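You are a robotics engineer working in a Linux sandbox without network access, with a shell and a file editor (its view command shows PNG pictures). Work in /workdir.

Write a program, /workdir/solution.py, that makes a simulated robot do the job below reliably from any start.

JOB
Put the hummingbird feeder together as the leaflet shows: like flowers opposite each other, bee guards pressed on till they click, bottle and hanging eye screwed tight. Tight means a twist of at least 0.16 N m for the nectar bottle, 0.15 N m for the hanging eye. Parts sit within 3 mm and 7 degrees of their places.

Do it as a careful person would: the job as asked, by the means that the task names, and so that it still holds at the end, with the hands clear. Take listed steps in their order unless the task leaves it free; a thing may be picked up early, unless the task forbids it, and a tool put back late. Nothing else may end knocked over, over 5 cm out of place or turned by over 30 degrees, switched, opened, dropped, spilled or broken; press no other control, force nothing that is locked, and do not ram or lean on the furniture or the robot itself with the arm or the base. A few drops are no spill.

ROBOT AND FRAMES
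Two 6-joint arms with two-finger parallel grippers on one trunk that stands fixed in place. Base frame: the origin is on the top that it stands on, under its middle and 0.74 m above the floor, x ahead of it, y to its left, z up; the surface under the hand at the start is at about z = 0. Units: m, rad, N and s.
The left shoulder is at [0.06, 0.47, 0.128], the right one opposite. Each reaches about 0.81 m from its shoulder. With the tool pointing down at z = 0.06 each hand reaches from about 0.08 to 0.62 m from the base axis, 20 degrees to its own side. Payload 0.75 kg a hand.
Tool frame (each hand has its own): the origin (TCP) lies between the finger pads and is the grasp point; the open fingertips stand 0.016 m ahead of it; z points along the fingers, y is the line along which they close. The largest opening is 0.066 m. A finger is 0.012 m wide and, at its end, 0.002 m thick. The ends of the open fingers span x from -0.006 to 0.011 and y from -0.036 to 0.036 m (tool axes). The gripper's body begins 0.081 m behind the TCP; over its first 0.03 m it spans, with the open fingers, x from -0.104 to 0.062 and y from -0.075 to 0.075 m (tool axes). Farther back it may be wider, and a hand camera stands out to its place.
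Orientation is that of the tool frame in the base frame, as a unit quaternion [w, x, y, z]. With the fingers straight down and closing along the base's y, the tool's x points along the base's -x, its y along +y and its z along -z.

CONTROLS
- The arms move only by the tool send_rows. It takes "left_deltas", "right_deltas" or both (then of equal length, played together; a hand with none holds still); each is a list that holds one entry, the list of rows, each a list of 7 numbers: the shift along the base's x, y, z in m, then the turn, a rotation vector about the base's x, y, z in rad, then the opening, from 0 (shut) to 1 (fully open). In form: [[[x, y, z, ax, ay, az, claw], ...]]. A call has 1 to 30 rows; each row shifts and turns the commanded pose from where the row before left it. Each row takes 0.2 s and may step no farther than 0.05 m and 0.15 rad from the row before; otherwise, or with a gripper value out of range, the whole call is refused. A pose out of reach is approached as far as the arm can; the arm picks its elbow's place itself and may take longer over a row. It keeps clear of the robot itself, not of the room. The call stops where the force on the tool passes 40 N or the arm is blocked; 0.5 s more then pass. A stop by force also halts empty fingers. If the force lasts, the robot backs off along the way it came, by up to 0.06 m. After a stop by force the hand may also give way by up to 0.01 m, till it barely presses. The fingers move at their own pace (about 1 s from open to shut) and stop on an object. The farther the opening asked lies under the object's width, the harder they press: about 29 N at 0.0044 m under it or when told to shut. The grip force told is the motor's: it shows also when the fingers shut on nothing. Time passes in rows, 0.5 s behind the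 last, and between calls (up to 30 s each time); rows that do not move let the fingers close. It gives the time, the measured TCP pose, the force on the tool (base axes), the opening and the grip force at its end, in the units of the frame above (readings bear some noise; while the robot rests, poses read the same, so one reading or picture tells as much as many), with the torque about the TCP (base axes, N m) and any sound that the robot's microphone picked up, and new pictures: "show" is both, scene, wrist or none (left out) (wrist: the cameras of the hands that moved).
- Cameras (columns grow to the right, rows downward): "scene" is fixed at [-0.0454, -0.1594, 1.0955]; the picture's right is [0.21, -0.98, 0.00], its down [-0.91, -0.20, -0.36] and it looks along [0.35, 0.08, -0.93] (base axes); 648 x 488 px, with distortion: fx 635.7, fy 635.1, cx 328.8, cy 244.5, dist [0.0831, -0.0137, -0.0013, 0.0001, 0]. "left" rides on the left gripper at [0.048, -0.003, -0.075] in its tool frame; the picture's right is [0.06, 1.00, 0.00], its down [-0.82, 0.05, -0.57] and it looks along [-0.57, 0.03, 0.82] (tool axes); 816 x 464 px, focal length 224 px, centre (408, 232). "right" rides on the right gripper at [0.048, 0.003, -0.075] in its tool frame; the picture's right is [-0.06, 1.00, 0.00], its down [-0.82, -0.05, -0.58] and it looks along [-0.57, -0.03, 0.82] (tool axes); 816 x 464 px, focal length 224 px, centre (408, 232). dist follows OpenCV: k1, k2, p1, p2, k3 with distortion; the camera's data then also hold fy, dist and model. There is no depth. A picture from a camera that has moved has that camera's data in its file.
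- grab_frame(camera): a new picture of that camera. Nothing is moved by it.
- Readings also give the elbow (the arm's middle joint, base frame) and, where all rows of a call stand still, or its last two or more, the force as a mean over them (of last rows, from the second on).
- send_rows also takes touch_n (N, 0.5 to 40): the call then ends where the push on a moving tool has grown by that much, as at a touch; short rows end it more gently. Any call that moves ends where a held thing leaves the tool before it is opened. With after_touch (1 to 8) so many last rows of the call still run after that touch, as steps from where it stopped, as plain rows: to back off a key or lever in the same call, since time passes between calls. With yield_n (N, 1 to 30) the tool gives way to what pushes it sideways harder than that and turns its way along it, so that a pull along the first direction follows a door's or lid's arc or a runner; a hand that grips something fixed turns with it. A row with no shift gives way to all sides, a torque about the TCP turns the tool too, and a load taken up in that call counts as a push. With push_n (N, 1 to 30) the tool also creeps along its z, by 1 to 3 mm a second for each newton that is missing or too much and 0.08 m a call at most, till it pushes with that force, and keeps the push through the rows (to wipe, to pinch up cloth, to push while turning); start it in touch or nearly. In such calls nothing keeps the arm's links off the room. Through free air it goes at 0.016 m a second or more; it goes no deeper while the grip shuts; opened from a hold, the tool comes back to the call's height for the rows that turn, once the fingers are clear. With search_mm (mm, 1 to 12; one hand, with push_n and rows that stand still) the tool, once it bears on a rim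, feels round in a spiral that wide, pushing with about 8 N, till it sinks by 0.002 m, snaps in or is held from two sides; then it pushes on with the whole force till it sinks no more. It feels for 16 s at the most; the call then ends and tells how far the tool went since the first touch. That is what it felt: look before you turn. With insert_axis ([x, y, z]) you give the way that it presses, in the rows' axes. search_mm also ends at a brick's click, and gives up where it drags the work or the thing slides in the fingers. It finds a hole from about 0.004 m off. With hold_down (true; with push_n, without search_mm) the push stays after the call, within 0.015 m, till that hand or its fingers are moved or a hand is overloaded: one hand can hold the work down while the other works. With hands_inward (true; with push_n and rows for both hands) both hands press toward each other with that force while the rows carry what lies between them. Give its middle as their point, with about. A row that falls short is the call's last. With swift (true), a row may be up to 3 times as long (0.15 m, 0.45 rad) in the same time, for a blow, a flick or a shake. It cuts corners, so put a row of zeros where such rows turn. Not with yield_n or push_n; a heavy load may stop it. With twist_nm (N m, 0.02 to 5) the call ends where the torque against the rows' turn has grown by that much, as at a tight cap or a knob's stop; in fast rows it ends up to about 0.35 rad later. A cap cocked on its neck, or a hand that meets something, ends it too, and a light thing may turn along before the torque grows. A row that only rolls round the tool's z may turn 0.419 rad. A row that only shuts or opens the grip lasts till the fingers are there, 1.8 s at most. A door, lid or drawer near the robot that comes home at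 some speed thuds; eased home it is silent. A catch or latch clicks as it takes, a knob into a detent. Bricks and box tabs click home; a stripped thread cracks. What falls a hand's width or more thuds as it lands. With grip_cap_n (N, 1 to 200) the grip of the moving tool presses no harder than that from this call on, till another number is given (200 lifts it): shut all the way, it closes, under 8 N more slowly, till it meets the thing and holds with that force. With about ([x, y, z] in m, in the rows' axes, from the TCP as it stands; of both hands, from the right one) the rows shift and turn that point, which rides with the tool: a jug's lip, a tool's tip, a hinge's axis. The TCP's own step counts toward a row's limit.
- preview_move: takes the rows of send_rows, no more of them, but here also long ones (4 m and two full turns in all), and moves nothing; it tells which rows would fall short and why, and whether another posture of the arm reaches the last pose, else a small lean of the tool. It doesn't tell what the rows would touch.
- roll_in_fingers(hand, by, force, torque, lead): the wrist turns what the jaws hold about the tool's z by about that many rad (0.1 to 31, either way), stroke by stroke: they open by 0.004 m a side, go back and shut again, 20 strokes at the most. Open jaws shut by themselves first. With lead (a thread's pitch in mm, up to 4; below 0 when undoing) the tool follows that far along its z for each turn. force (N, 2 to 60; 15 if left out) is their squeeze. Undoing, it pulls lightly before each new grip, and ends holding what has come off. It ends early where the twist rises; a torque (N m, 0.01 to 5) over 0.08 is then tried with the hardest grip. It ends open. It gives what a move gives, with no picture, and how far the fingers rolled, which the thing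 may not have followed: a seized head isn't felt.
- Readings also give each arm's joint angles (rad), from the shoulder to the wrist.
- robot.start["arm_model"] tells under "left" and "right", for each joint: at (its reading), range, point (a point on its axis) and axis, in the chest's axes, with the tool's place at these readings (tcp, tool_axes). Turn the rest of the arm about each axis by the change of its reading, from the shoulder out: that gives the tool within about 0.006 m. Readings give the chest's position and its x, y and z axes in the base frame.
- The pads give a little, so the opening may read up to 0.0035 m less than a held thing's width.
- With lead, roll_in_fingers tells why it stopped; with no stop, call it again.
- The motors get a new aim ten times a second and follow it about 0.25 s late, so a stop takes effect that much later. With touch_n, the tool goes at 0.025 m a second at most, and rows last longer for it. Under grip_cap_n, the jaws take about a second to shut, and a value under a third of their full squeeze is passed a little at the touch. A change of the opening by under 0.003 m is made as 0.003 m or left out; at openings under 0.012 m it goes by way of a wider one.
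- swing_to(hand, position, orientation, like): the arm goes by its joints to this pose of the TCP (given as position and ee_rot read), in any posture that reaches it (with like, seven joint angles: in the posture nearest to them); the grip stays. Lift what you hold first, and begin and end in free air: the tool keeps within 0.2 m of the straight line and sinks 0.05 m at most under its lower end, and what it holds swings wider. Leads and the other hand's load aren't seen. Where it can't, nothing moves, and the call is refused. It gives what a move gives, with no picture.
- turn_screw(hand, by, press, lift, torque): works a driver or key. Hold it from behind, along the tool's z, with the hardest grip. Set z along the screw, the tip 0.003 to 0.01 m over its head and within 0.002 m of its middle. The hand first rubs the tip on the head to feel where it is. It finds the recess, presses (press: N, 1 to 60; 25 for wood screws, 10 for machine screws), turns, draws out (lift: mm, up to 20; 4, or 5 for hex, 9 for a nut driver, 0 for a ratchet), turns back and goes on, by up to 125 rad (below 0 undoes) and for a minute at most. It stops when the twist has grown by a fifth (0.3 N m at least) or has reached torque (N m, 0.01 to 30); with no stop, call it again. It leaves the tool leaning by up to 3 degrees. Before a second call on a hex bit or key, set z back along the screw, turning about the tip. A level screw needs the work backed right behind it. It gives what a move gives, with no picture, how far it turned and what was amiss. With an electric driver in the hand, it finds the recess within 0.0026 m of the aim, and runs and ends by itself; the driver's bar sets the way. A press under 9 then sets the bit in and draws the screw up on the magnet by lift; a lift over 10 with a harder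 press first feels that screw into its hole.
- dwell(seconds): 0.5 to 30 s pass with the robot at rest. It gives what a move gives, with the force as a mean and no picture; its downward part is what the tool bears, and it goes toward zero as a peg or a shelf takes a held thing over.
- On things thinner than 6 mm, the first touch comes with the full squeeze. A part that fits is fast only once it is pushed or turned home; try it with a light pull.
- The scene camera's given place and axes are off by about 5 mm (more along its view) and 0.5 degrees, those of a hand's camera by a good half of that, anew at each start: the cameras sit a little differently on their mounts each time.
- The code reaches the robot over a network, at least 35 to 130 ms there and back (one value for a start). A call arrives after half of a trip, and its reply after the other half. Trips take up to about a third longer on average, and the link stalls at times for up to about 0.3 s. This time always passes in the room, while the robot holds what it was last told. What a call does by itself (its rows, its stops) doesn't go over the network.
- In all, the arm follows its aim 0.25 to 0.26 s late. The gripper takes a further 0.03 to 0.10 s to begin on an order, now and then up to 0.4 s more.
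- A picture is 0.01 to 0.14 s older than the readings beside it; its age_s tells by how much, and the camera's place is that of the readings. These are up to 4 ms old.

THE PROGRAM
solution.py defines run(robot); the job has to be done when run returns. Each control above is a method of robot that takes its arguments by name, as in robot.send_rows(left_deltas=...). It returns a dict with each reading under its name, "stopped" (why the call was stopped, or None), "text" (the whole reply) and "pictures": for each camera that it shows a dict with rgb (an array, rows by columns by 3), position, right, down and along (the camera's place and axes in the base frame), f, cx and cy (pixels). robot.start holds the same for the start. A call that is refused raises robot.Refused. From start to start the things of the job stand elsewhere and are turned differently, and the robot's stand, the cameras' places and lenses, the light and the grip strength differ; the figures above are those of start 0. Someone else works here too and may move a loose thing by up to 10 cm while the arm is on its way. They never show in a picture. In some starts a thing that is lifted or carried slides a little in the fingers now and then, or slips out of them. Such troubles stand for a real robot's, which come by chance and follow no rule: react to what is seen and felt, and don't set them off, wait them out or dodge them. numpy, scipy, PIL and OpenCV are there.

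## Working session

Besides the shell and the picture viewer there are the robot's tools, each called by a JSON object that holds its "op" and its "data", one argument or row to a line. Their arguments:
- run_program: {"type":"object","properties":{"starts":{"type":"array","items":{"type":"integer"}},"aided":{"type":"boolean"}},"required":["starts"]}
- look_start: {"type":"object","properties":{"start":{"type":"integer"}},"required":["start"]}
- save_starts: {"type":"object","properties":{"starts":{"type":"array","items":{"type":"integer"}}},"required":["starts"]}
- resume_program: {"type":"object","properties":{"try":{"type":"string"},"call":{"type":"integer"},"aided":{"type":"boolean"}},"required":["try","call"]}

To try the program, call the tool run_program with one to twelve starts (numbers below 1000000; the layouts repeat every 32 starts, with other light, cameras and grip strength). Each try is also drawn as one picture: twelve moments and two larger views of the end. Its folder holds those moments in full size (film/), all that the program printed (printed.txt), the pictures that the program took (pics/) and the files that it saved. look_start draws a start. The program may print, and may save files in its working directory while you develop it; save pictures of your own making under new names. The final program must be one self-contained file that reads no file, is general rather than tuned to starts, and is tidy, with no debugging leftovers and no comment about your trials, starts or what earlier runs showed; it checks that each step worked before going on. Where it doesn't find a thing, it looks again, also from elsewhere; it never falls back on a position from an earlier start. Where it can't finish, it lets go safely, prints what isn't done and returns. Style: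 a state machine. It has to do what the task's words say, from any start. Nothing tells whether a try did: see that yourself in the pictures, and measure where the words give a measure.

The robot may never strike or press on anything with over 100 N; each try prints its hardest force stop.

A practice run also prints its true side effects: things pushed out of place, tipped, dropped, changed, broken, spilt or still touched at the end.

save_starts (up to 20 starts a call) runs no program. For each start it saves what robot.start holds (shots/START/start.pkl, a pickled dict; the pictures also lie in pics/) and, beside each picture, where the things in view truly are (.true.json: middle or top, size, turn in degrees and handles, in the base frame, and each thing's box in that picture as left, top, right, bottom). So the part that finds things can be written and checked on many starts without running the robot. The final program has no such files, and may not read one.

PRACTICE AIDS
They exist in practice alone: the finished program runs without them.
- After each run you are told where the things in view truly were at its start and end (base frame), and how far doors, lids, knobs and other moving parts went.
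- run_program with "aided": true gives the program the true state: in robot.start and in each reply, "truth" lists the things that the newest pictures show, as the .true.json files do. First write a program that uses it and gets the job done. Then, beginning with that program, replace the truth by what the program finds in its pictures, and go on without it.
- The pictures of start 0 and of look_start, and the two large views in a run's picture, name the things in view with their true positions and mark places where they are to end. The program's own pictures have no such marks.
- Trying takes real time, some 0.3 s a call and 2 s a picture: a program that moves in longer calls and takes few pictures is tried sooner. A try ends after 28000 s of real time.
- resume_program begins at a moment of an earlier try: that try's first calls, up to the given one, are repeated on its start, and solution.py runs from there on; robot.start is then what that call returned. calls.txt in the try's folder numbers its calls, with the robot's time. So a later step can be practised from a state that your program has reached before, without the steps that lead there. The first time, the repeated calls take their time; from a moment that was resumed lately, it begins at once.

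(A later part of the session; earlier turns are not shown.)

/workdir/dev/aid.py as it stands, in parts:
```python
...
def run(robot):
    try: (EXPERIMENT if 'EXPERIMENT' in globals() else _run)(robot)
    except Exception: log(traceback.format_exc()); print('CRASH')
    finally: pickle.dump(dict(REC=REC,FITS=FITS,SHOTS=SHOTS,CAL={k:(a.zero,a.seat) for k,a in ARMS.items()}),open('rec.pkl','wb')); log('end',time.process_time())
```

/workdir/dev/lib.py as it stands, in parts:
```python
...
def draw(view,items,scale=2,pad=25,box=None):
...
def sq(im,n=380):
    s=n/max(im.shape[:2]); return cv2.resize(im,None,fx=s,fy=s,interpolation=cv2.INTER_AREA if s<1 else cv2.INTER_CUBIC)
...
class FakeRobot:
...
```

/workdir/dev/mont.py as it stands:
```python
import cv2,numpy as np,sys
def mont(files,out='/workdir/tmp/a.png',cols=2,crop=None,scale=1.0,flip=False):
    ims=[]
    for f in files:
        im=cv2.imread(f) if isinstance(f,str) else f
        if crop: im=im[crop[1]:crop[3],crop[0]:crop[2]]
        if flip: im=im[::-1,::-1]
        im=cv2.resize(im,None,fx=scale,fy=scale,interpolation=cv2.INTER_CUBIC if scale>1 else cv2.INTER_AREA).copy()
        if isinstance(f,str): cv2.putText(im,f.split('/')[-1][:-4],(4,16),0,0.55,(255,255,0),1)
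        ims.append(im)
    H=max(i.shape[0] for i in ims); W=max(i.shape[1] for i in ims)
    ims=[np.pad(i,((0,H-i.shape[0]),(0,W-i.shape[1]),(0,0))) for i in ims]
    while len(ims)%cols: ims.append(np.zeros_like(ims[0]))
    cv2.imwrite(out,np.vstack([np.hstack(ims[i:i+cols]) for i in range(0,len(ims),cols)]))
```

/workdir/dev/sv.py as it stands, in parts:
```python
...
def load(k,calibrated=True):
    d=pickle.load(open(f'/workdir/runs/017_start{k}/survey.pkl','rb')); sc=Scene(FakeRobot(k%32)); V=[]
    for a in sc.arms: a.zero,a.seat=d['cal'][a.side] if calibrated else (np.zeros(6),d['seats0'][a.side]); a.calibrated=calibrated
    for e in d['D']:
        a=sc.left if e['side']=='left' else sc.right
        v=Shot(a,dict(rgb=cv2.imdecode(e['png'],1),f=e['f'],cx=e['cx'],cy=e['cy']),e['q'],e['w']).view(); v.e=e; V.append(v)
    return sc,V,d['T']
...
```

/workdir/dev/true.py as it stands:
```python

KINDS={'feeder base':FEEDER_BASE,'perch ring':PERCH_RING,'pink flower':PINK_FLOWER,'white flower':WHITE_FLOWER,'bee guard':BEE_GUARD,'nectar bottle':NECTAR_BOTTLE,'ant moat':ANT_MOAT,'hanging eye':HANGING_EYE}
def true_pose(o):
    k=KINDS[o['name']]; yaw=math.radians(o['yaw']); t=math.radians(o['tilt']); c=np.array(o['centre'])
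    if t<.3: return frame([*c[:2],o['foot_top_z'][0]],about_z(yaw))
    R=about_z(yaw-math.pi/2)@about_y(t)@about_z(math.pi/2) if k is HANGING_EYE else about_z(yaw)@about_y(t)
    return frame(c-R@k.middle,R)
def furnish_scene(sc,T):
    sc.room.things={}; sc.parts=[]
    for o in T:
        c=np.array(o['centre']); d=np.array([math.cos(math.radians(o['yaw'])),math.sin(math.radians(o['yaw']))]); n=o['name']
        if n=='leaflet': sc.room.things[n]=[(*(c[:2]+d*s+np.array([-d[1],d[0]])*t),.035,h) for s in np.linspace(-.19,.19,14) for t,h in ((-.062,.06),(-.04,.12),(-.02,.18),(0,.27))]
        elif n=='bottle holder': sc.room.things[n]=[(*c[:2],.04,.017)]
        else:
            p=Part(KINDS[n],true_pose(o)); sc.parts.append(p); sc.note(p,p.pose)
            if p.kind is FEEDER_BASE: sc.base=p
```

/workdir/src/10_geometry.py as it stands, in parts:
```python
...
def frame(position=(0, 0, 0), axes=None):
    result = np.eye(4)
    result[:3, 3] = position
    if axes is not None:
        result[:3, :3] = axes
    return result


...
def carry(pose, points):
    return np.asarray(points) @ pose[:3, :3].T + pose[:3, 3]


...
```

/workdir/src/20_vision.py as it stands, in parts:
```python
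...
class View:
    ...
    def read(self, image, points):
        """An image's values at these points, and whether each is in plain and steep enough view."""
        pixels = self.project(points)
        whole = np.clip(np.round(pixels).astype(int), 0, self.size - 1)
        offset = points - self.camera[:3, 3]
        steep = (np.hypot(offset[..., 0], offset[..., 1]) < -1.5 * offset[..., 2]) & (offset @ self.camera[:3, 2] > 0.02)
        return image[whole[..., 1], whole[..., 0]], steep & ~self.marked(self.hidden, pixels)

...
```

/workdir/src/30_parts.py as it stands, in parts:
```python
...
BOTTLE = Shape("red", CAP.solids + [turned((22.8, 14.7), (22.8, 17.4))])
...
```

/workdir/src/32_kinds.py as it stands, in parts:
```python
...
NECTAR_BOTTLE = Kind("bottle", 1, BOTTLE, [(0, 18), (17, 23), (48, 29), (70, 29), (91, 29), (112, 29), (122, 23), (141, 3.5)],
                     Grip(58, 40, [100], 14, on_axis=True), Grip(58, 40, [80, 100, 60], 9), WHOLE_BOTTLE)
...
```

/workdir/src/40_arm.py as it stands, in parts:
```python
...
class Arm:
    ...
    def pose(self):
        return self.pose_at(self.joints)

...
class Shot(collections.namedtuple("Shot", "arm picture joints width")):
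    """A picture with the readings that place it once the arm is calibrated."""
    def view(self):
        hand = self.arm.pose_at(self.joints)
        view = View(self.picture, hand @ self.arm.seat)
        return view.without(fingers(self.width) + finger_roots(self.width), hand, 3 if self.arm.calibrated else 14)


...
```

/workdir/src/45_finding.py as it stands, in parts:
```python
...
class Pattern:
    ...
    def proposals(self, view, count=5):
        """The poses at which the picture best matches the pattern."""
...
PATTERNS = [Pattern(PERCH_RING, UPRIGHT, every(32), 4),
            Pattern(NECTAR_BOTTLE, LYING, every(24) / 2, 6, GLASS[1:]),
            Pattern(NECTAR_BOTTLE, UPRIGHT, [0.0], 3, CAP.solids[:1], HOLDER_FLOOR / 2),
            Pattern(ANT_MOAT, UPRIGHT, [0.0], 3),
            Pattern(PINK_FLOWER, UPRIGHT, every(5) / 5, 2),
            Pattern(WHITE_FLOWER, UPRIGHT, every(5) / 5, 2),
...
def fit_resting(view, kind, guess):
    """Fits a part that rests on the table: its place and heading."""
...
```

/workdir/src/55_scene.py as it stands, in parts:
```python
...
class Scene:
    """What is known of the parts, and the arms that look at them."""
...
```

```bash
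cd /workdir; ls runs/020_start3/pics | sed -n 6,30p | tr '\n' ' '; cat runs/020_start3/pics/005_left.json 2>/dev/null| head -c 600; cat >> dev/lib.py <<'E'
from PIL import Image
def load_run(run):
    k=int(run.split('start')[1])%32; d=pickle.load(open(f'/workdir/runs/{run}/rec.pkl','rb')); sc=Scene(FakeRobot(k))
    for a in sc.arms:
        if a.side in d['CAL']: a.zero,a.seat=d['CAL'][a.side]; a.calibrated=True
    names=sorted(f for f in glob.glob(f'/workdir/runs/{run}/pics/*.png') if not f.split('/')[-1].startswith('000'))
    files=dict(zip(sorted(d['SHOTS']),names)); assert len(names)==len(d['SHOTS']),(len(names),len(d['SHOTS']))
    def shot(n):
        s=d['SHOTS'][n]; return Shot(sc.left if s['side']=='left' else sc.right,dict(rgb=np.array(Image.open(files[n]).convert('RGB')),f=s['f'],cx=s['cx'],cy=s['cy']),s['q'],s['w'])
    return sc,d,shot
E
cat > dev/t.py <<'E'
from lib import *
sc,d,shot=load_run('020_start3')
ns=[n for n in sorted(d['SHOTS']) if n<71]; print(ns)
tour=ns[:12]; ims=[]
P=frame([.368,-.287,.005])
for n in tour+ns[-3:]:
    v=shot(n).view(); pr=PATTERNS[2].proposals(v)
    f=fit_resting(v,NECTAR_BOTTLE,frame([.368,-.287,.0025]))
    print(n,d['SHOTS'][n]['side'],[(p[:2,3]*1000).round() for p in pr],'%.2f/%d'%(f.agreement,f.points),(f.pose[:3,3]*1000).round(1),v.read(v.hidden,carry(P,NECTAR_BOTTLE.hull))[1].mean())
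    if f.points: ims.append(sq(draw(v,[(BOTTLE,f.pose)])))
mont(ims,4)
E
cd dev; python3 t.py
```

```text
000_scene.png 006_left.json 006_left.png 008_left.json 008_left.png 010_left.json 010_left.png 013_left.json 013_left.png 015_left.json 015_left.png 018_left.json 018_left.png 022_right.json 022_right.png 024_right.json 024_right.png 027_right.json 027_right.png 029_right.json 029_right.png 032_right.json 032_right.png 034_right.json 034_right.png [5, 7, 9, 11, 13, 15, 18, 20, 22, 24, 26, 28, 31, 33, 35, 37, 39, 41, 43, 45, 48, 50, 52, 54, 56, 58, 60, 62, 65, 68, 70]
5 left [] 0.00/0 [ 368.  -287.     2.5] 0.0
7 left [] 0.00/0 [ 368.  -287.     2.5] 0.0
9 left [array([261.,  33.]), array([249., 111.])] 0.00/0 [ 368.  -287.     2.5] 0.0
11 left [array([315.,  48.]), array([309.,   3.])] 0.57/44 [ 375.6 -285.9    2.5] 0.15625
13 left [array([252.,  48.]), array([216.,  18.]), array([255., -15.])] 0.55/55 [ 374.  -286.3    2.5] 0.0625
15 left [array([225.,  93.]), array([234.,  27.])] 0.00/0 [ 368.  -287.     2.5] 0.0
18 right [] 0.52/117 [ 371.7 -286.5    2.5] 0.515625
20 right [array([ 372., -288.])] 0.51/112 [ 369.8 -285.3    2.5] 0.828125
22 right [array([ 243., -156.]), array([237., -93.]), array([ 276., -123.])] 0.24/92 [ 369.9 -286.6    2.5] 1.0
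24 right [array([ 372., -291.]), array([318., -87.]), array([ 435., -123.])] 0.44/152 [ 370.  -287.8    2.5] 1.0
26 right [array([ 396., -123.]), array([240., -93.]), array([243., -36.])] 0.00/0 [ 368.  -287.     2.5] 0.0
28 right [array([252., -75.]), array([ 216., -102.]), array([ 246., -138.])] 0.00/0 [ 368.  -287.     2.5] 0.0
65 left [array([285.,  45.])] 0.69/127 [ 374.2 -285.4    2.5] 0.0
68 right [array([405., -99.]), array([264., -15.]), array([261., -60.])] 0.52/50 [ 372.  -288.3    2.5] 0.40625
70 right [] 0.50/32 [ 369.1 -285.7    2.5] 0.140625Traceback (most recent call last):
  File "/workdir/dev/t.py", line 11, in <module>
    mont(ims,4)
    ~~~~^^^^^^^
  File "/workdir/dev/mont.py", line 14, in mont
    cv2.imwrite(out,np.vstack([np.hstack(ims[i:i+cols]) for i in range(0,len(ims),cols)]))
    ~~~~~~~~~~~^^^^^^^^^^^^^^^^^^^^^^^^^^^^^^^^^^^^^^^^^^^^^^^^^^^^^^^^^^^^^^^^^^^^^^^^^^^
cv2.error: OpenCV(4.12.0) :-1: error: (-5:Bad argument) in function 'imwrite'
> Overload resolution failed:
>  - Expected 'filename' to be a str or path-like object
>  - Expected 'filename' to be a str or path-like object
```

```bash
cd /workdir; cat dev/mont.py; sed -i "s/^mont(ims,4)/mont(ims,cols=4)/" dev/t.py; cd dev; python3 t.py >/dev/null
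```

```text
import cv2,numpy as np,sys
def mont(files,out='/workdir/tmp/a.png',cols=2,crop=None,scale=1.0,flip=False):
    ims=[]
    for f in files:
        im=cv2.imread(f) if isinstance(f,str) else f
        if crop: im=im[crop[1]:crop[3],crop[0]:crop[2]]
        if flip: im=im[::-1,::-1]
        im=cv2.resize(im,None,fx=scale,fy=scale,interpolation=cv2.INTER_CUBIC if scale>1 else cv2.INTER_AREA).copy()
        if isinstance(f,str): cv2.putText(im,f.split('/')[-1][:-4],(4,16),0,0.55,(255,255,0),1)
        ims.append(im)
    H=max(i.shape[0] for i in ims); W=max(i.shape[1] for i in ims)
    ims=[np.pad(i,((0,H-i.shape[0]),(0,W-i.shape[1]),(0,0))) for i in ims]
    while len(ims)%cols: ims.append(np.zeros_like(ims[0]))
    cv2.imwrite(out,np.vstack([np.hstack(ims[i:i+cols]) for i in range(0,len(ims),cols)]))
```

View /workdir/tmp/a.png

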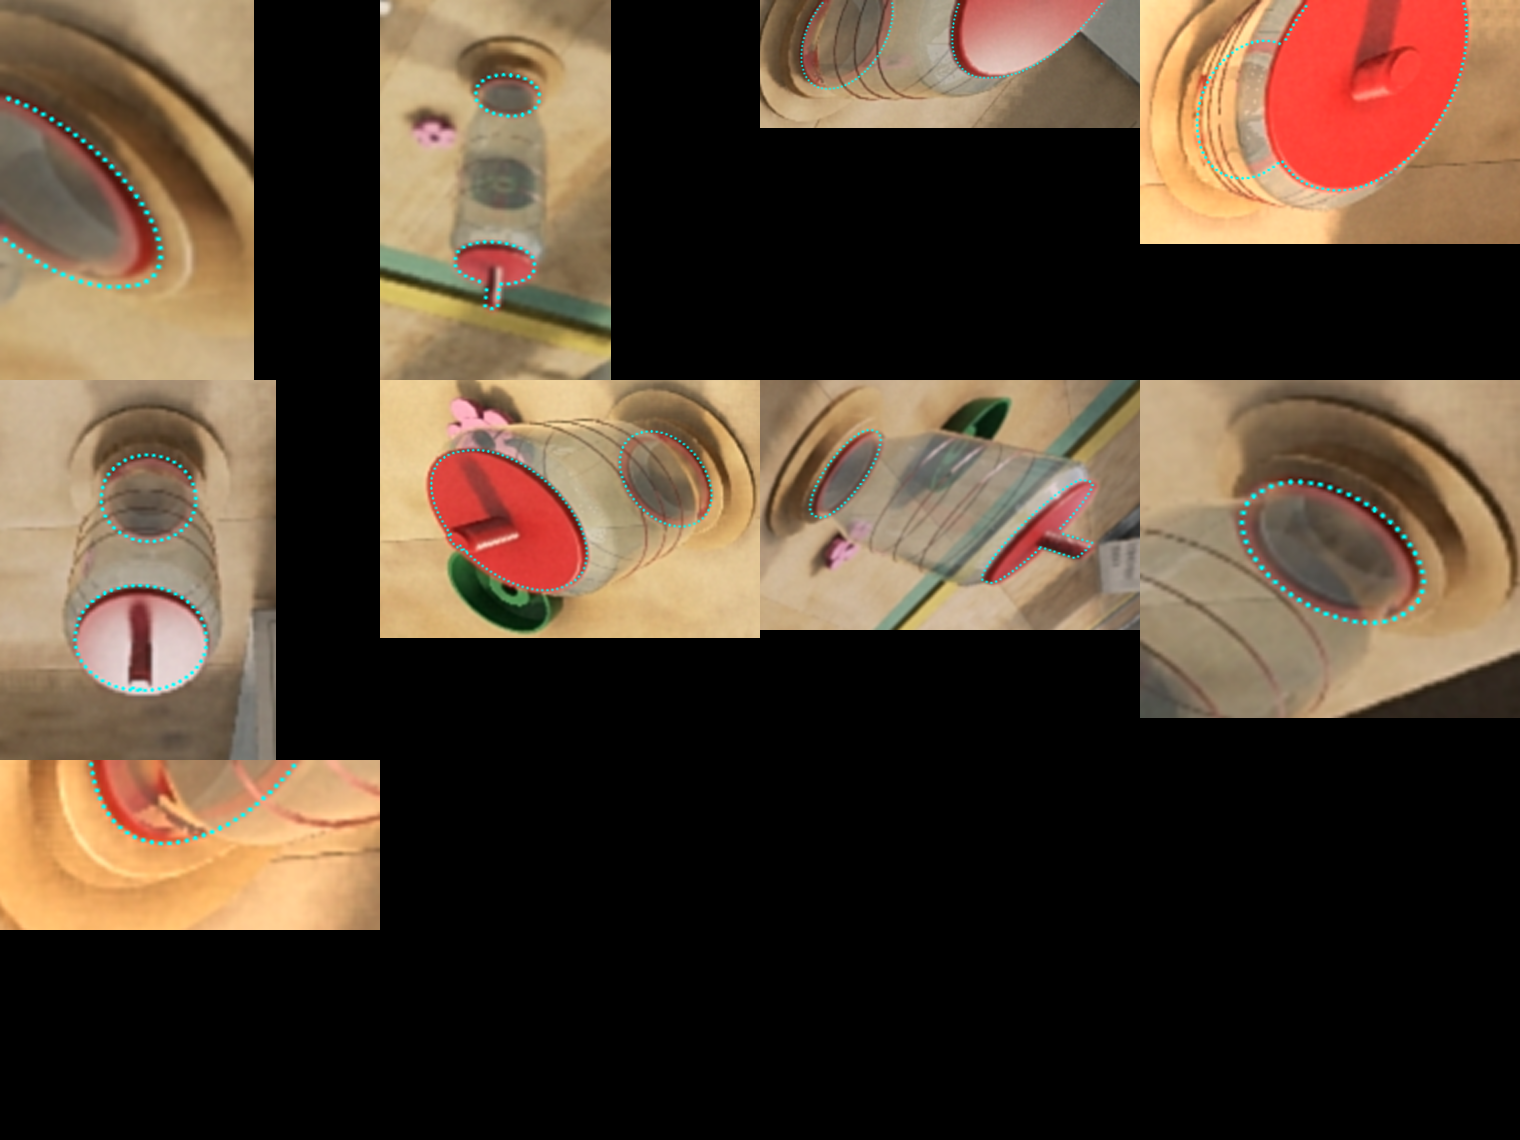

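```bash
cd /workdir; grep -v "     fit " runs/020_start7/log.txt | awk -F'[# ]' '$2>=551' | cut -c1-130 | awk 'NR%2==1 || !/bear/'; echo; grep -v "     fit " runs/020_start22/log.txt | grep -A400 "TAKE hanging eye" | tail -42 | cut -c1-130 | awk 'NR%2==1 || !/bear/'; grep -v "     fit " runs/020_start22/log.txt | grep -B2 -A3 TROUBLE | cut -c1-200; grep -i -A6 "side eff" runs/020_start7/printed.txt | head
```

```text
#551    ! stopped in row 2 (right hand): the torque grew by the amount asked; the commanded pose is now the measured one
#553     bear 14 [163.6 -70.4 206.2] roll -2.08 lag 0.001 [ 1.7  3.  19. ] -0.08 0.0036
#555     bear 14 [163.4 -70.4 206. ] roll -2.07 lag 0.015 [ 0.5  1.3 19.1] 0.19 0.0036
#557     bear 14 [163.3 -70.5 205.7] roll -2.06 lag 0.025 [-0.1 -3.5 14.4] 0.25 0.0036
#559     bear 14 [163.2 -70.6 205.3] roll -2.03 lag 0.027 [ 0.  -3.7 14.7] 0.32 0.0036
#561     bear 14 [163.2 -70.7 205.1] roll -2.01 lag 0.031 [-1.  -7.4 10.4] 0.31 0.0033
#563     bear 19 [163.2 -70.5 205. ] roll -2.02 lag 0.016 [ 0.   4.1 22.2] 0.04 0.0033
#565     bear 19 [163.3 -70.6 204.6] roll -2.01 lag 0.029 [ 1.5  5.5 24.4] 0.25 0.0033
#567     bear 19 [163.4 -70.7 204.2] roll -1.99 lag 0.035 [-0.3  0.3 20.8] 0.44 0.0033
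#569     bear 19 [163.3 -70.7 204.2] roll -1.97 lag 0.037 [ 1.8  6.4 26.3] 0.52 0.0033
#571     bear 0 [163.3 -70.6 204.3] roll -1.96 lag 0.003 [-0.7 -2.9 -6.1] -0.02 0.0033
#571   let go [159.9 -72.8 166.6] [-0.7 -2.9 -6.1]
#574   ON hanging eye T(166 -69 z166 yaw9 tilt0) T(166 -69 z0 yaw48 tilt0)
#579 end 43.105561016

#745     bear 19 [163.1 -64.3 206.3] roll 1.23 lag 0.023 [-1.4 -9.4 13.5] 0.34 0.0034
#747     bear 19 [163.  -64.1 205.2] roll 1.24 lag 0.031 [ 2.2  5.3 25.2] 0.37 0.0034
#749     bear 19 [163.  -64.1 205.2] roll 1.26 lag 0.035 [ 1.9  6.8 25.8] 0.41 0.0034
#751     bear 24 [163.  -64.3 205.2] roll 1.26 lag 0.016 [ 1.9  3.5 27. ] 0.13 0.0032
#753     bear 24 [162.9 -64.3 205.2] roll 1.27 lag 0.030 [ 0.9 -1.9 23.5] 0.37 0.0032
#755     bear 24 [162.9 -64.4 205.2] roll 1.29 lag 0.034 [ 1.2 -1.2 23.1] 0.45 0.0032
#757     bear 24 [162.9 -64.4 205.1] roll 1.31 lag 0.036 [ 1.1 -2.6 22.5] 0.48 0.0034
#759     bear 0 [163.3 -64.  205.9] roll 1.33 lag 0.000 [-1.5 -8.1 -1.1] 0.06 0.0032
#762     bear 0 [162.9 -62.9 207.7] roll -1.80 lag -0.011 [0.9 1.2 0.6] -0.04 0.0461
#765    ! stopped in row 3 (right hand): the torque grew by the amount asked; the commanded pose is now the measured one
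#767     bear 14 [162.1 -64.1 206.8] roll -1.77 lag -0.001 [ 1.9  6.6 24.3] -0.01 0.0039
#769     bear 14 [162.2 -64.1 206.8] roll -1.76 lag 0.021 [-0.6  0.9 21.3] 0.12 0.0039
#771     bear 14 [161.6 -63.7 206.4] roll -1.74 lag 0.024 [ 0.8  2.4 18.4] 0.33 0.0036
#773     bear 14 [161.6 -63.8 206. ] roll -1.72 lag 0.023 [ 0.  -3.  16.4] 0.22 0.0034
#775     bear 14 [161.6 -63.7 205.9] roll -1.70 lag 0.031 [-0.9 -4.6 14.5] 0.35 0.0032
#777     bear 19 [161.4 -63.7 205.4] roll -1.71 lag 0.016 [ 0.6 -1.3 20.7] 0.24 0.0034
#779     bear 19 [161.4 -63.7 205.4] roll -1.70 lag 0.036 [-0.9 -4.2 17.6] 0.47 0.0034
#781     bear 19 [161.4 -63.7 205.4] roll -1.68 lag 0.037 [-1.1 -5.2 16.4] 0.47 0.0034
#783     bear 19 [161.4 -63.7 205.4] roll -1.65 lag 0.036 [-0.1 -5.7 16.5] 0.43 0.0034
#785     bear 0 [162.3 -64.2 206.2] roll -1.65 lag 0.004 [-3.4 -9.7 -3.5] -0.05 0.0034
#785   let go [160.2 -64.  164.8] [-3.4 -9.7 -3.5]
#788   ON hanging eye T(165 -66 z166 yaw173 tilt0) T(165 -66 z0 yaw-124 tilt0)
#793 end 69.334483183
#365     settled 1 [0.5 0.1 0.9]
#370     sunk 5 [-1.7 -0.2 -5.8] dq [ 2.6 13.1  2.6  2.7 -3.8  1.5] short 5.1 borne 16.7
#371 TROUBLE the bee guard does not go in
#375   let go [ 376.1 -371.     0. ] [ 2.1  1.8 10.7]
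#407 survey bas(163 -63) bot(348 -185 lying) ant(408 -449) bee(474 -71) bee(374 -370) han(189 101 lying)
#407 TAKE bee guard right score 4.8 [ 374.2 -370.9] -> [202.  -99.2  55. ] tilts 0 0
--
#592   seen [ 409.6 -449.4] T(407 -452 z0 yaw-117 tilt0)
#595     settled 2 [-1.3 -1.5 -0.8]
#596 TROUBLE the fingers do not hold the ant moat rightly
#626 survey bas(164 -63) ant(408 -441) han(189 100 lying)
#626 TAKE ant moat right score 3.9 [ 408.6 -441.2] -> [164.9 -63.9 175. ] tilts 0 0
#628   seen [ 409.7 -441.7] T(407 -444 z0 yaw-118 tilt0)
```

```bash
cd /workdir; grep -E "^#(58[89]|59[0-9]|628|629|63[0-4]) " runs/020_start22/texts.txt | cut -c1-200;  awk -F'[# ]' '$2>=586 && $2<=597' runs/020_start22/log.txt | cut -c1-160; python3 dev/m.py runs/020_start22 2 0,0,1032,700 0.7 'o0592*' 'o0630*' 2>&1 | tail -1; cat dev/m.py
```

```text
#588 grab_frame {'camera': 'right'} [0.1679, -0.0666, 0.2029] [0.6, 0.1, -6.9] [0.3, 0.0, 0.0] 0.0645 0.0 []
#589 send_rows {'right_deltas': 30} [0.4102, -0.4529, 0.0869] [11.8, 1.0, -0.2] [-0.07, 0.3, 0.03] 0.0645 0.1 []
#590 grab_frame {'camera': 'right'} [0.4102, -0.4529, 0.0869] [11.8, 1.0, -0.2] [-0.07, 0.3, 0.03] 0.0645 0.1 []
#591 send_rows {'right_deltas': 2} [0.4121, -0.4522, 0.0459] [1.4, 0.6, 4.4] [-0.06, 0.29, 0.05] 0.0645 0.0 []
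#592 grab_frame {'camera': 'right'} [0.4121, -0.4522, 0.0459] [1.4, 0.6, 4.4] [-0.06, 0.29, 0.05] 0.0645 0.0 []
#593 send_rows {'right_deltas': 5} [0.4131, -0.4547, 0.0241] [2.3, 0.4, 4.5] [0.06, 0.3, -0.03] 0.0645 0.3 []
#594 send_rows {'right_deltas': 8} [0.4123, -0.4571, 0.0217] [1.9, -1.1, 4.3] [-0.05, 0.22, 0.08] 0.0645 0.0 []
#595 send_rows {'right_deltas': 8} [0.41, -0.4536, 0.0212] [1.3, -0.8, 5.8] [-0.04, 0.3, 0.02] 0.0645 0.1 []
#596 send_rows {'right_deltas': 1, 'grip_cap_n': 12} [0.4093, -0.4533, 0.0201] [-0.3, -1.6, 5.1] [0.04, 0.19, 0.0] 0.0378 10.3 []
#597 send_rows {'left_deltas': 1} [0.2538, 0.4224, 0.2516] [-0.9, -0.1, 0.0] [-0.02, -0.02, 0.02] 0.0659 0.2 []
#598 send_rows {'left_deltas': 1} [0.2578, 0.4192, 0.2505] [-6.5, 3.5, -7.4] [0.2, 0.36, 0.02] 0.0659 0.0 []
#599 send_rows {'right_deltas': 1} [0.4092, -0.4532, 0.02] [-0.2, -1.5, 3.0] [-0.05, 0.15, 0.09] 0.0498 0.0 []
#628 grab_frame {'camera': 'right'} [0.4081, -0.4457, 0.0828] [1.3, 0.5, 5.7] [0.02, 0.29, 0.04] 0.0658 0.2 []
#629 send_rows {'right_deltas': 1} [0.4128, -0.4457, 0.0468] [-1.1, -0.5, 3.1] [-0.03, 0.02, -0.03] 0.0658 0.1 []
#630 grab_frame {'camera': 'right'} [0.4128, -0.4457, 0.0468] [-1.1, -0.5, 3.1] [-0.03, 0.02, -0.03] 0.0658 0.1 []
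#631 send_rows {'right_deltas': 6} [0.4129, -0.4453, 0.024] [2.6, -1.1, 5.7] [-0.12, 0.31, 0.08] 0.0658 0.0 []
#632 send_rows {'right_deltas': 8} [0.4121, -0.445, 0.0217] [2.4, -0.6, 4.7] [-0.08, 0.31, 0.08] 0.0658 0.0 []
#633 send_rows {'right_deltas': 1, 'grip_cap_n': 12} [0.4108, -0.4447, 0.0204] [-1.0, -1.1, 5.2] [-0.04, 0.1, 0.01] 0.0543 9.9 []
#634 send_rows {'right_deltas': 4} [0.4134, -0.4444, 0.0464] [0.0, -0.1, -7.6] [-0.07, -0.27, 0.07] 0.0543 10.0 []
#588      fit red 0.72/116 [0.1 0.  1.5] [-0.1  0.8  0.3]
#588   ON bottle T(166 -66 z34 yaw34 tilt0) T(166 -66 z0 yaw-91 tilt0)
#588 TAKE ant moat right score 3.9 [ 408.1 -449.1] -> [162.9 -65.3 175. ] tilts 0 0
#590      fit green 0.99/125 [ 0.9 -1.2 -1.2] [-0.   0.1  3.7]
#590   seen [ 409.1 -450.3] T(407 -452 z0 yaw-117 tilt0)
#592      fit green 0.76/161 [ 0.6  0.9 -0.8] [-0.   0.1 -0.8]
#592   seen [ 409.6 -449.4] T(407 -452 z0 yaw-117 tilt0)
#595     settled 2 [-1.3 -1.5 -0.8]
#596 TROUBLE the fingers do not hold the ant moat rightly
import sys,cv2,numpy as np,glob
# m.py dir cols x0,y0,x1,y1 scale names...
d,cols,box,sc=sys.argv[1],int(sys.argv[2]),eval(sys.argv[3]),float(sys.argv[4]); ims=[]
for n in sys.argv[5:]:
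    for f in sorted(glob.glob(f'{d}/{n}')):
        im=cv2.imread(f); im=im[box[1]:box[3],box[0]:box[2]] if box else im
        im=cv2.resize(im,None,fx=sc,fy=sc,interpolation=cv2.INTER_CUBIC if sc>1 else cv2.INTER_AREA); cv2.putText(im,f.split('/')[-1][:-4],(3,14),0,.5,(255,255,255),1); ims.append(im)
h,w=max(i.shape[0] for i in ims),max(i.shape[1] for i in ims); ims=[np.pad(i,((0,h-i.shape[0]),(0,w-i.shape[1]),(0,0))) for i in ims]
while len(ims)%cols: ims.append(np.zeros_like(ims[0]))
cv2.imwrite('/workdir/tmp/a.png',np.vstack([np.hstack(ims[i:i+cols]) for i in range(0,len(ims),cols)]))
```

```bash
cd /workdir; for r in 020_start28 020_start0; do echo == $r; grep -v "   !" runs/$r/log.txt | grep -B7 -A6 -m3 "borne\|TROUBLE" | cut -c1-150 | head -64; done
```

```text
== 020_start28
#102      fit base 0.93/300 [ 0.4 -2.5  0.9] [ 0.  -0.3  1. ]
#102   seen [291.6 -40.4] T(286 -40 z0 yaw-74 tilt0)
#104      fit base 0.91/286 [-0.3  0.1  0.7] [-0.  -0.3 -0. ]
#104   seen [291.3 -40.2] T(286 -40 z0 yaw-74 tilt0)
#108      fit base 0.86/257 [0.2 0.2 0.3] [-0.2 -0.5  0. ]
#108   held [-1.2  0.3 -2.9] w 0.0484 30.6 T(285 -41 z15 yaw-74 tilt1)
#110      fit base 0.86/254 [-0.   0.   0.1] [-0.1 -0.1 -0.1]
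#116     sunk 5 [-0.1  0.1 -0.3] dq [ 0.3  0.6  0.1  0.  -0.7  4.6] short 1.2 borne 10.4
#116   let go [275.2 -90.7   1.2] [-3.6 -6.7 10.4]
#119      fit base 0.90/281 [ 0.8 -3.2  0.7] [ 0.  -0.3  0.1]
#119   seen [275.9 -93.9] T(271 -94 z0 yaw-75 tilt0)
#119 TAKE white flower right score 4.5 [ 175.6 -268.3] -> [231.3 -67.2  55. ] tilts 0 0
#121      fit white 0.96/92 [-0.2  0.9  0.5] [-0.  -0.   0.8]
#121   seen [ 175.4 -267.5] T(172 -270 z0 yaw-61 tilt0)
--
#246      fit spout 0.50/28 [0.3 0.5 0.1] [-0.  0.  0.]
#250     settled 4 [-0.3 -0.3 -0.1]
#255     sunk 5 [-1.7 -0.3 -9.3] dq [ 0.5 18.   2.   5.6 -2.3  3.7] short 0.6  10.4
#255   in [-2.  -0.4 -5.4] [-0.9  0.  10.4]
#255   let go [299.6 -52.3  50.6] [-0.9  0.  10.4]
#258      fit yellow 0.00/44 [0. 0. 0.] [0. 0. 0.]
#260      fit yellow 0.00/40 [0. 0. 0.] [0. 0. 0.]
#260 TROUBLE the bee guard does not sit on its place
#290 survey bas(277 -98) bot(514 -409 lying) ant(349 -448) bee(382 344) bee(414 -354) bee(288 -246) han(434 28 lying)
#290 TAKE bee guard right score 4.8 [ 288.5 -246.8] -> [302.4 -52.8  55. ] tilts 0 0
#292      fit yellow 1.00/32 [ 0.4  1.  -0.1] [-0.  -0.  -0.4]
#292   seen [ 288.9 -245.7] T(285 -246 z0 yaw133 tilt0)
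#294      fit yellow 1.00/42 [ 0.1 -0.  -0.3] [ 0.  -0.  -1.5]
#294   seen [ 289.  -245.7] T(285 -246 z0 yaw133 tilt0)
--
#345     settled 1 [ 0.1 -0.8  0.2]
#346     bear 4 [ 323.3 -123.7   82. ] roll 1.43 lag 0.003 [ 1.8  0.6 13.5] 0.02 0.0
#347     bear 10 [ 323.3 -123.7   82. ] roll 1.43 lag 0.003 [ 2.1  0.2 18.9] 0.02 0.0
#348     bear 15 [ 323.3 -123.6   81.9] roll 1.42 lag 0.005 [ 2.9  2.2 24.4] -0.05 0.0
#349     bear 20 [ 323.3 -123.7   81.8] roll 1.42 lag 0.007 [ 9.8 10.1 34. ] 0.0 0.0
#350     bear 25 [ 323.3 -123.4   81.9] roll 1.42 lag 0.012 [-3.4 -5.  -0.7] 0.03 0.0
#352     bear 0 [ 322.6 -122.6   82.3] roll 1.42 lag 0.004 [1.3 0.6 1.9] -0.04 0.0
#353 TROUBLE a bee guard has not clicked
#383 survey bas(277 -101) bot(515 -409 lying) ant(351 -451) bee(381 342) han(432 26 lying)
#387      fit base 0.94/124 [-3.2  4.5  1.2] [-0.   0.1 -0.1]
#389     settled 2 [0.2 0.2 0.3]
#390     bear 4 [ 312.3 -137.3   78.8] roll 1.69 lag -0.002 [0.5 1.1 5.5] 0.05 0.0
#391     bear 10 [ 309.5 -138.5   73. ] roll 1.69 lag 0.001 [1.1 2.7 6.2] -0.01 0.0
#392     bear 15 [ 308.2 -140.2   68.4] roll 1.69 lag 0.001 [1.8 3.5 5.5] 0.01 0.0
== 020_start0
#118     settled 1 [-0.1 -0.2  0.3]
#124     sunk 6 [ -2.9   0.5 -12.7] dq [  4.4  26.3   6.9   4.3 -11.2  -1.4] short -0.5  10.8
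#124   in [-3.   0.5 -8.5] [-2.  -0.6 10.8]
#127     sunk 2 [ 0.4 -0.4 -4.4] dq [-0.9  8.6  3.2 -1.3 -8.  -4.4] short -0.0  12.1
#127   let go [ 313.  -142.6   36.8] [-1.8 -1.9 12.1]
#130      fit white 0.03/126 [-0.2 -0.2 -0.4] [ 0.1 -0.2  1.3]
#132      fit white 0.06/114 [-0.4 -0.2 -0.9] [ 0.2 -0.6  1.9]
#132 TROUBLE the white flower does not sit on its place
#162 survey bas(277 -108) bot(187 -298 lying) ant(525 -402) pin(475 -30) pin(450 113) whi(99 -78) bee(412 -82) bee(329 -282) bee(333 -326) bee(491 -28
#168 survey bas(275 -110) bot(187 -298 lying) ant(524 -401) pin(475 -30) pin(450 113) whi(99 -78) bee(412 -82) bee(329 -282) bee(331 -327) bee(491 -28
#168 TAKE white flower right score 4.8 [ 99.7 -78. ] -> [ 314.4 -144.5   55. ] tilts 0 0
#170      fit white 0.94/93 [-0.4  0.7  0.5] [ 0.  -0.   0.6]
#170   seen [ 99.3 -77.3] T(100 -79 z0 yaw-7 tilt0)
#172      fit white 0.94/123 [-0.7  1.2  0.6] [ 0.  -0.  -0.4]
--
#193   let go [ 316.2 -145.    37.3] [ 1.1 -0.5 12.4]
#196      fit white 0.10/127 [0.8 0.1 5.2] [-0.2  1.1 -0.6]
#196   ON white flower T(317 -139 z42 yaw131 tilt14) T(276 -105 z0 yaw95 tilt0)
#196 TAKE pink flower right score 3.8 [475.4 -30.3] -> [308.7 -70.4  55. ] tilts 12 12
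#198      fit pink 0.93/92 [ 0.3 -1.   0.4] [ 0.  -0.   0.2]
#198   seen [475.6 -31.3] T(477 -26 z0 yaw4 tilt0)
#200      fit pink 0.00/113 [0. 0. 0.] [0. 0. 0.]
#200 TROUBLE the pink flower is not where it was
#230 survey bas(276 -106) bot(189 -298 lying) ant(525 -403) pin(450 112) pin(473 24) bee(412 -83) bee(332 -327) bee(328 -281) bee(492 -288) han(362 10
#236 survey bas(275 -108) bot(188 -298 lying) ant(524 -402) pin(450 112) pin(473 24) bee(412 -83) bee(332 -327) bee(328 -281) bee(492 -288) han(362 10
#236 TAKE pink flower right score 3.3 [473.9  24.6] -> [308.7 -68.2  55. ] tilts 24 24
#238      fit pink 0.98/83 [ 1.  -1.3  0.3] [ 0.  -0.   0.4]
#238   seen [474.9  23.4] T(475 28 z0 yaw-2 tilt0)
#240      fit pink 0.92/109 [-0.8 -0.7  0.7] [ 0.  -0.   0.3]
--
#293      fit pink 0.92/111 [0.7 0.2 0.6] [-0.2  1.1 -0.3]
#293      fit base 0.85/221 [-0.1  0.2  0.6] [-0.1 -0.1  0.1]
#297     sunk 4 [ -2.   -1.8 -12.1] dq [ 2.6 28.8  5.7 -0.3 -5.5  7.2] short -0.1  3.5
#297   in [-1.6 -1.1 -8.1] [ 0.  -2.6  3.5]
#298   let go [ 240.9 -147.    35.6] [1.5 2.3 6.1]
#301      fit pink 0.74/127 [ 0.9 -0.6  2.5] [ 0.6  1.4 -0.2]
#301   ON pink flower T(243 -148 z34 yaw-79 tilt0) T(276 -106 z0 yaw96 tilt0)
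#301 TROUBLE no loose pink flower or white flower is to be seen
#331 survey bas(275 -105) bot(188 -297 lying) ant(524 -402) bee(414 -82) bee(328 -281) bee(331 -327) bee(491 -288) han(362 100 lying)
#337 survey bas(275 -110) bot(188 -298 lying) ant(524 -402) bee(328 -281) bee(414 -82) bee(331 -327) bee(489 -288) han(362 100 lying)
#337 TROUBLE no loose pink flower or white flower is to be seen
#366 survey bas(275 -105) bot(188 -299 lying) ant(524 -401) bee(413 -81) bee(332 -326) bee(328 -280) bee(492 -289) han(362 100 lying)
#372 survey bas(275 -105) bot(188 -297 lying) ant(524 -402) bee(328 -280) bee(413 -81) bee(332 -326) bee(489 -288) han(362 100 lying)
#372 TROUBLE no loose pink flower or white flower is to be seen
```

```bash
cd /workdir; for r in runs/019_* runs/020_*; do grep -v "   !" $r/log.txt | grep -B2 -E "  ON |not sit" | grep -v "^--" | grep -v "let go" | awk '/fit/{f=f" "$4" "$5$6$7$8; next}{print $3,$4,f, $0~/tilt0\) T/ ? "" : "<<"$0; f=""}' ; done | sed 's/ T(.*) T.*//' | sort | awk '{k=$1" "$2; a[k]=a[k]" | "$3" "($5~/\//?$5:"")} END{for(k in a) print k,a[k]}' | sed 's/  */ /g' | cut -c1-900
```

```text
the perch | 0.33/760 0.26/763
bottle T(166 | 0.72/116 
ant moat | 0.85/162 | 0.89/159 | 0.89/159 | 0.91/158 
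pink flower | 0.43/99 | 0.59/119 | 0.62/124 | 0.63/119 | 0.64/120 | 0.65/113 | 0.65/123 | 0.66/123 | 0.69/124 | 0.71/116 | 0.71/123 | 0.72/125 | 0.73/123 | 0.74/124 | 0.74/127 | 0.75/118 | 0.75/126 | 0.81/118 
the bee | 0.00/42 | 0.00/44 0.00/40 | 0.40/43 
hanging eye | 0.76/85 | 0.80/75 
bee guard | 0.43/44 | 0.48/46 | 0.51/39 | 0.57/42 | 0.57/42 | 0.58/43 | 0.58/43 | 0.58/43 | 0.58/43 | 0.60/43 | 0.60/45 | 0.61/41 | 0.62/42 | 0.65/40 | 0.67/43 | 0.72/43 | 0.78/40 | 0.80/44 | 0.81/42 | 0.83/41 | 0.85/39 | 0.85/40 | 0.86/42 | 0.86/43 | 0.88/42 | 0.90/42 | 0.93/40 | 1.00/41 
perch ring | 0.57/863 | 0.58/856 | 0.59/671 | 0.59/777 | 0.60/833 | 0.62/849 | 0.64/809 | 0.66/730 | 0.71/779 
white flower | 0.10/127 | 0.12/120 | 0.61/117 | 0.63/123 | 0.64/121 | 0.65/111 | 0.67/111 | 0.76/127 | 0.78/125 | 0.80/118 | 0.81/120 | 0.81/121 | 0.81/129 | 0.82/121 | 0.84/117 | 0.86/125 | 0.89/123 
the white | 0.03/126 0.06/114
bottle T(165 | 0.74/112 
```

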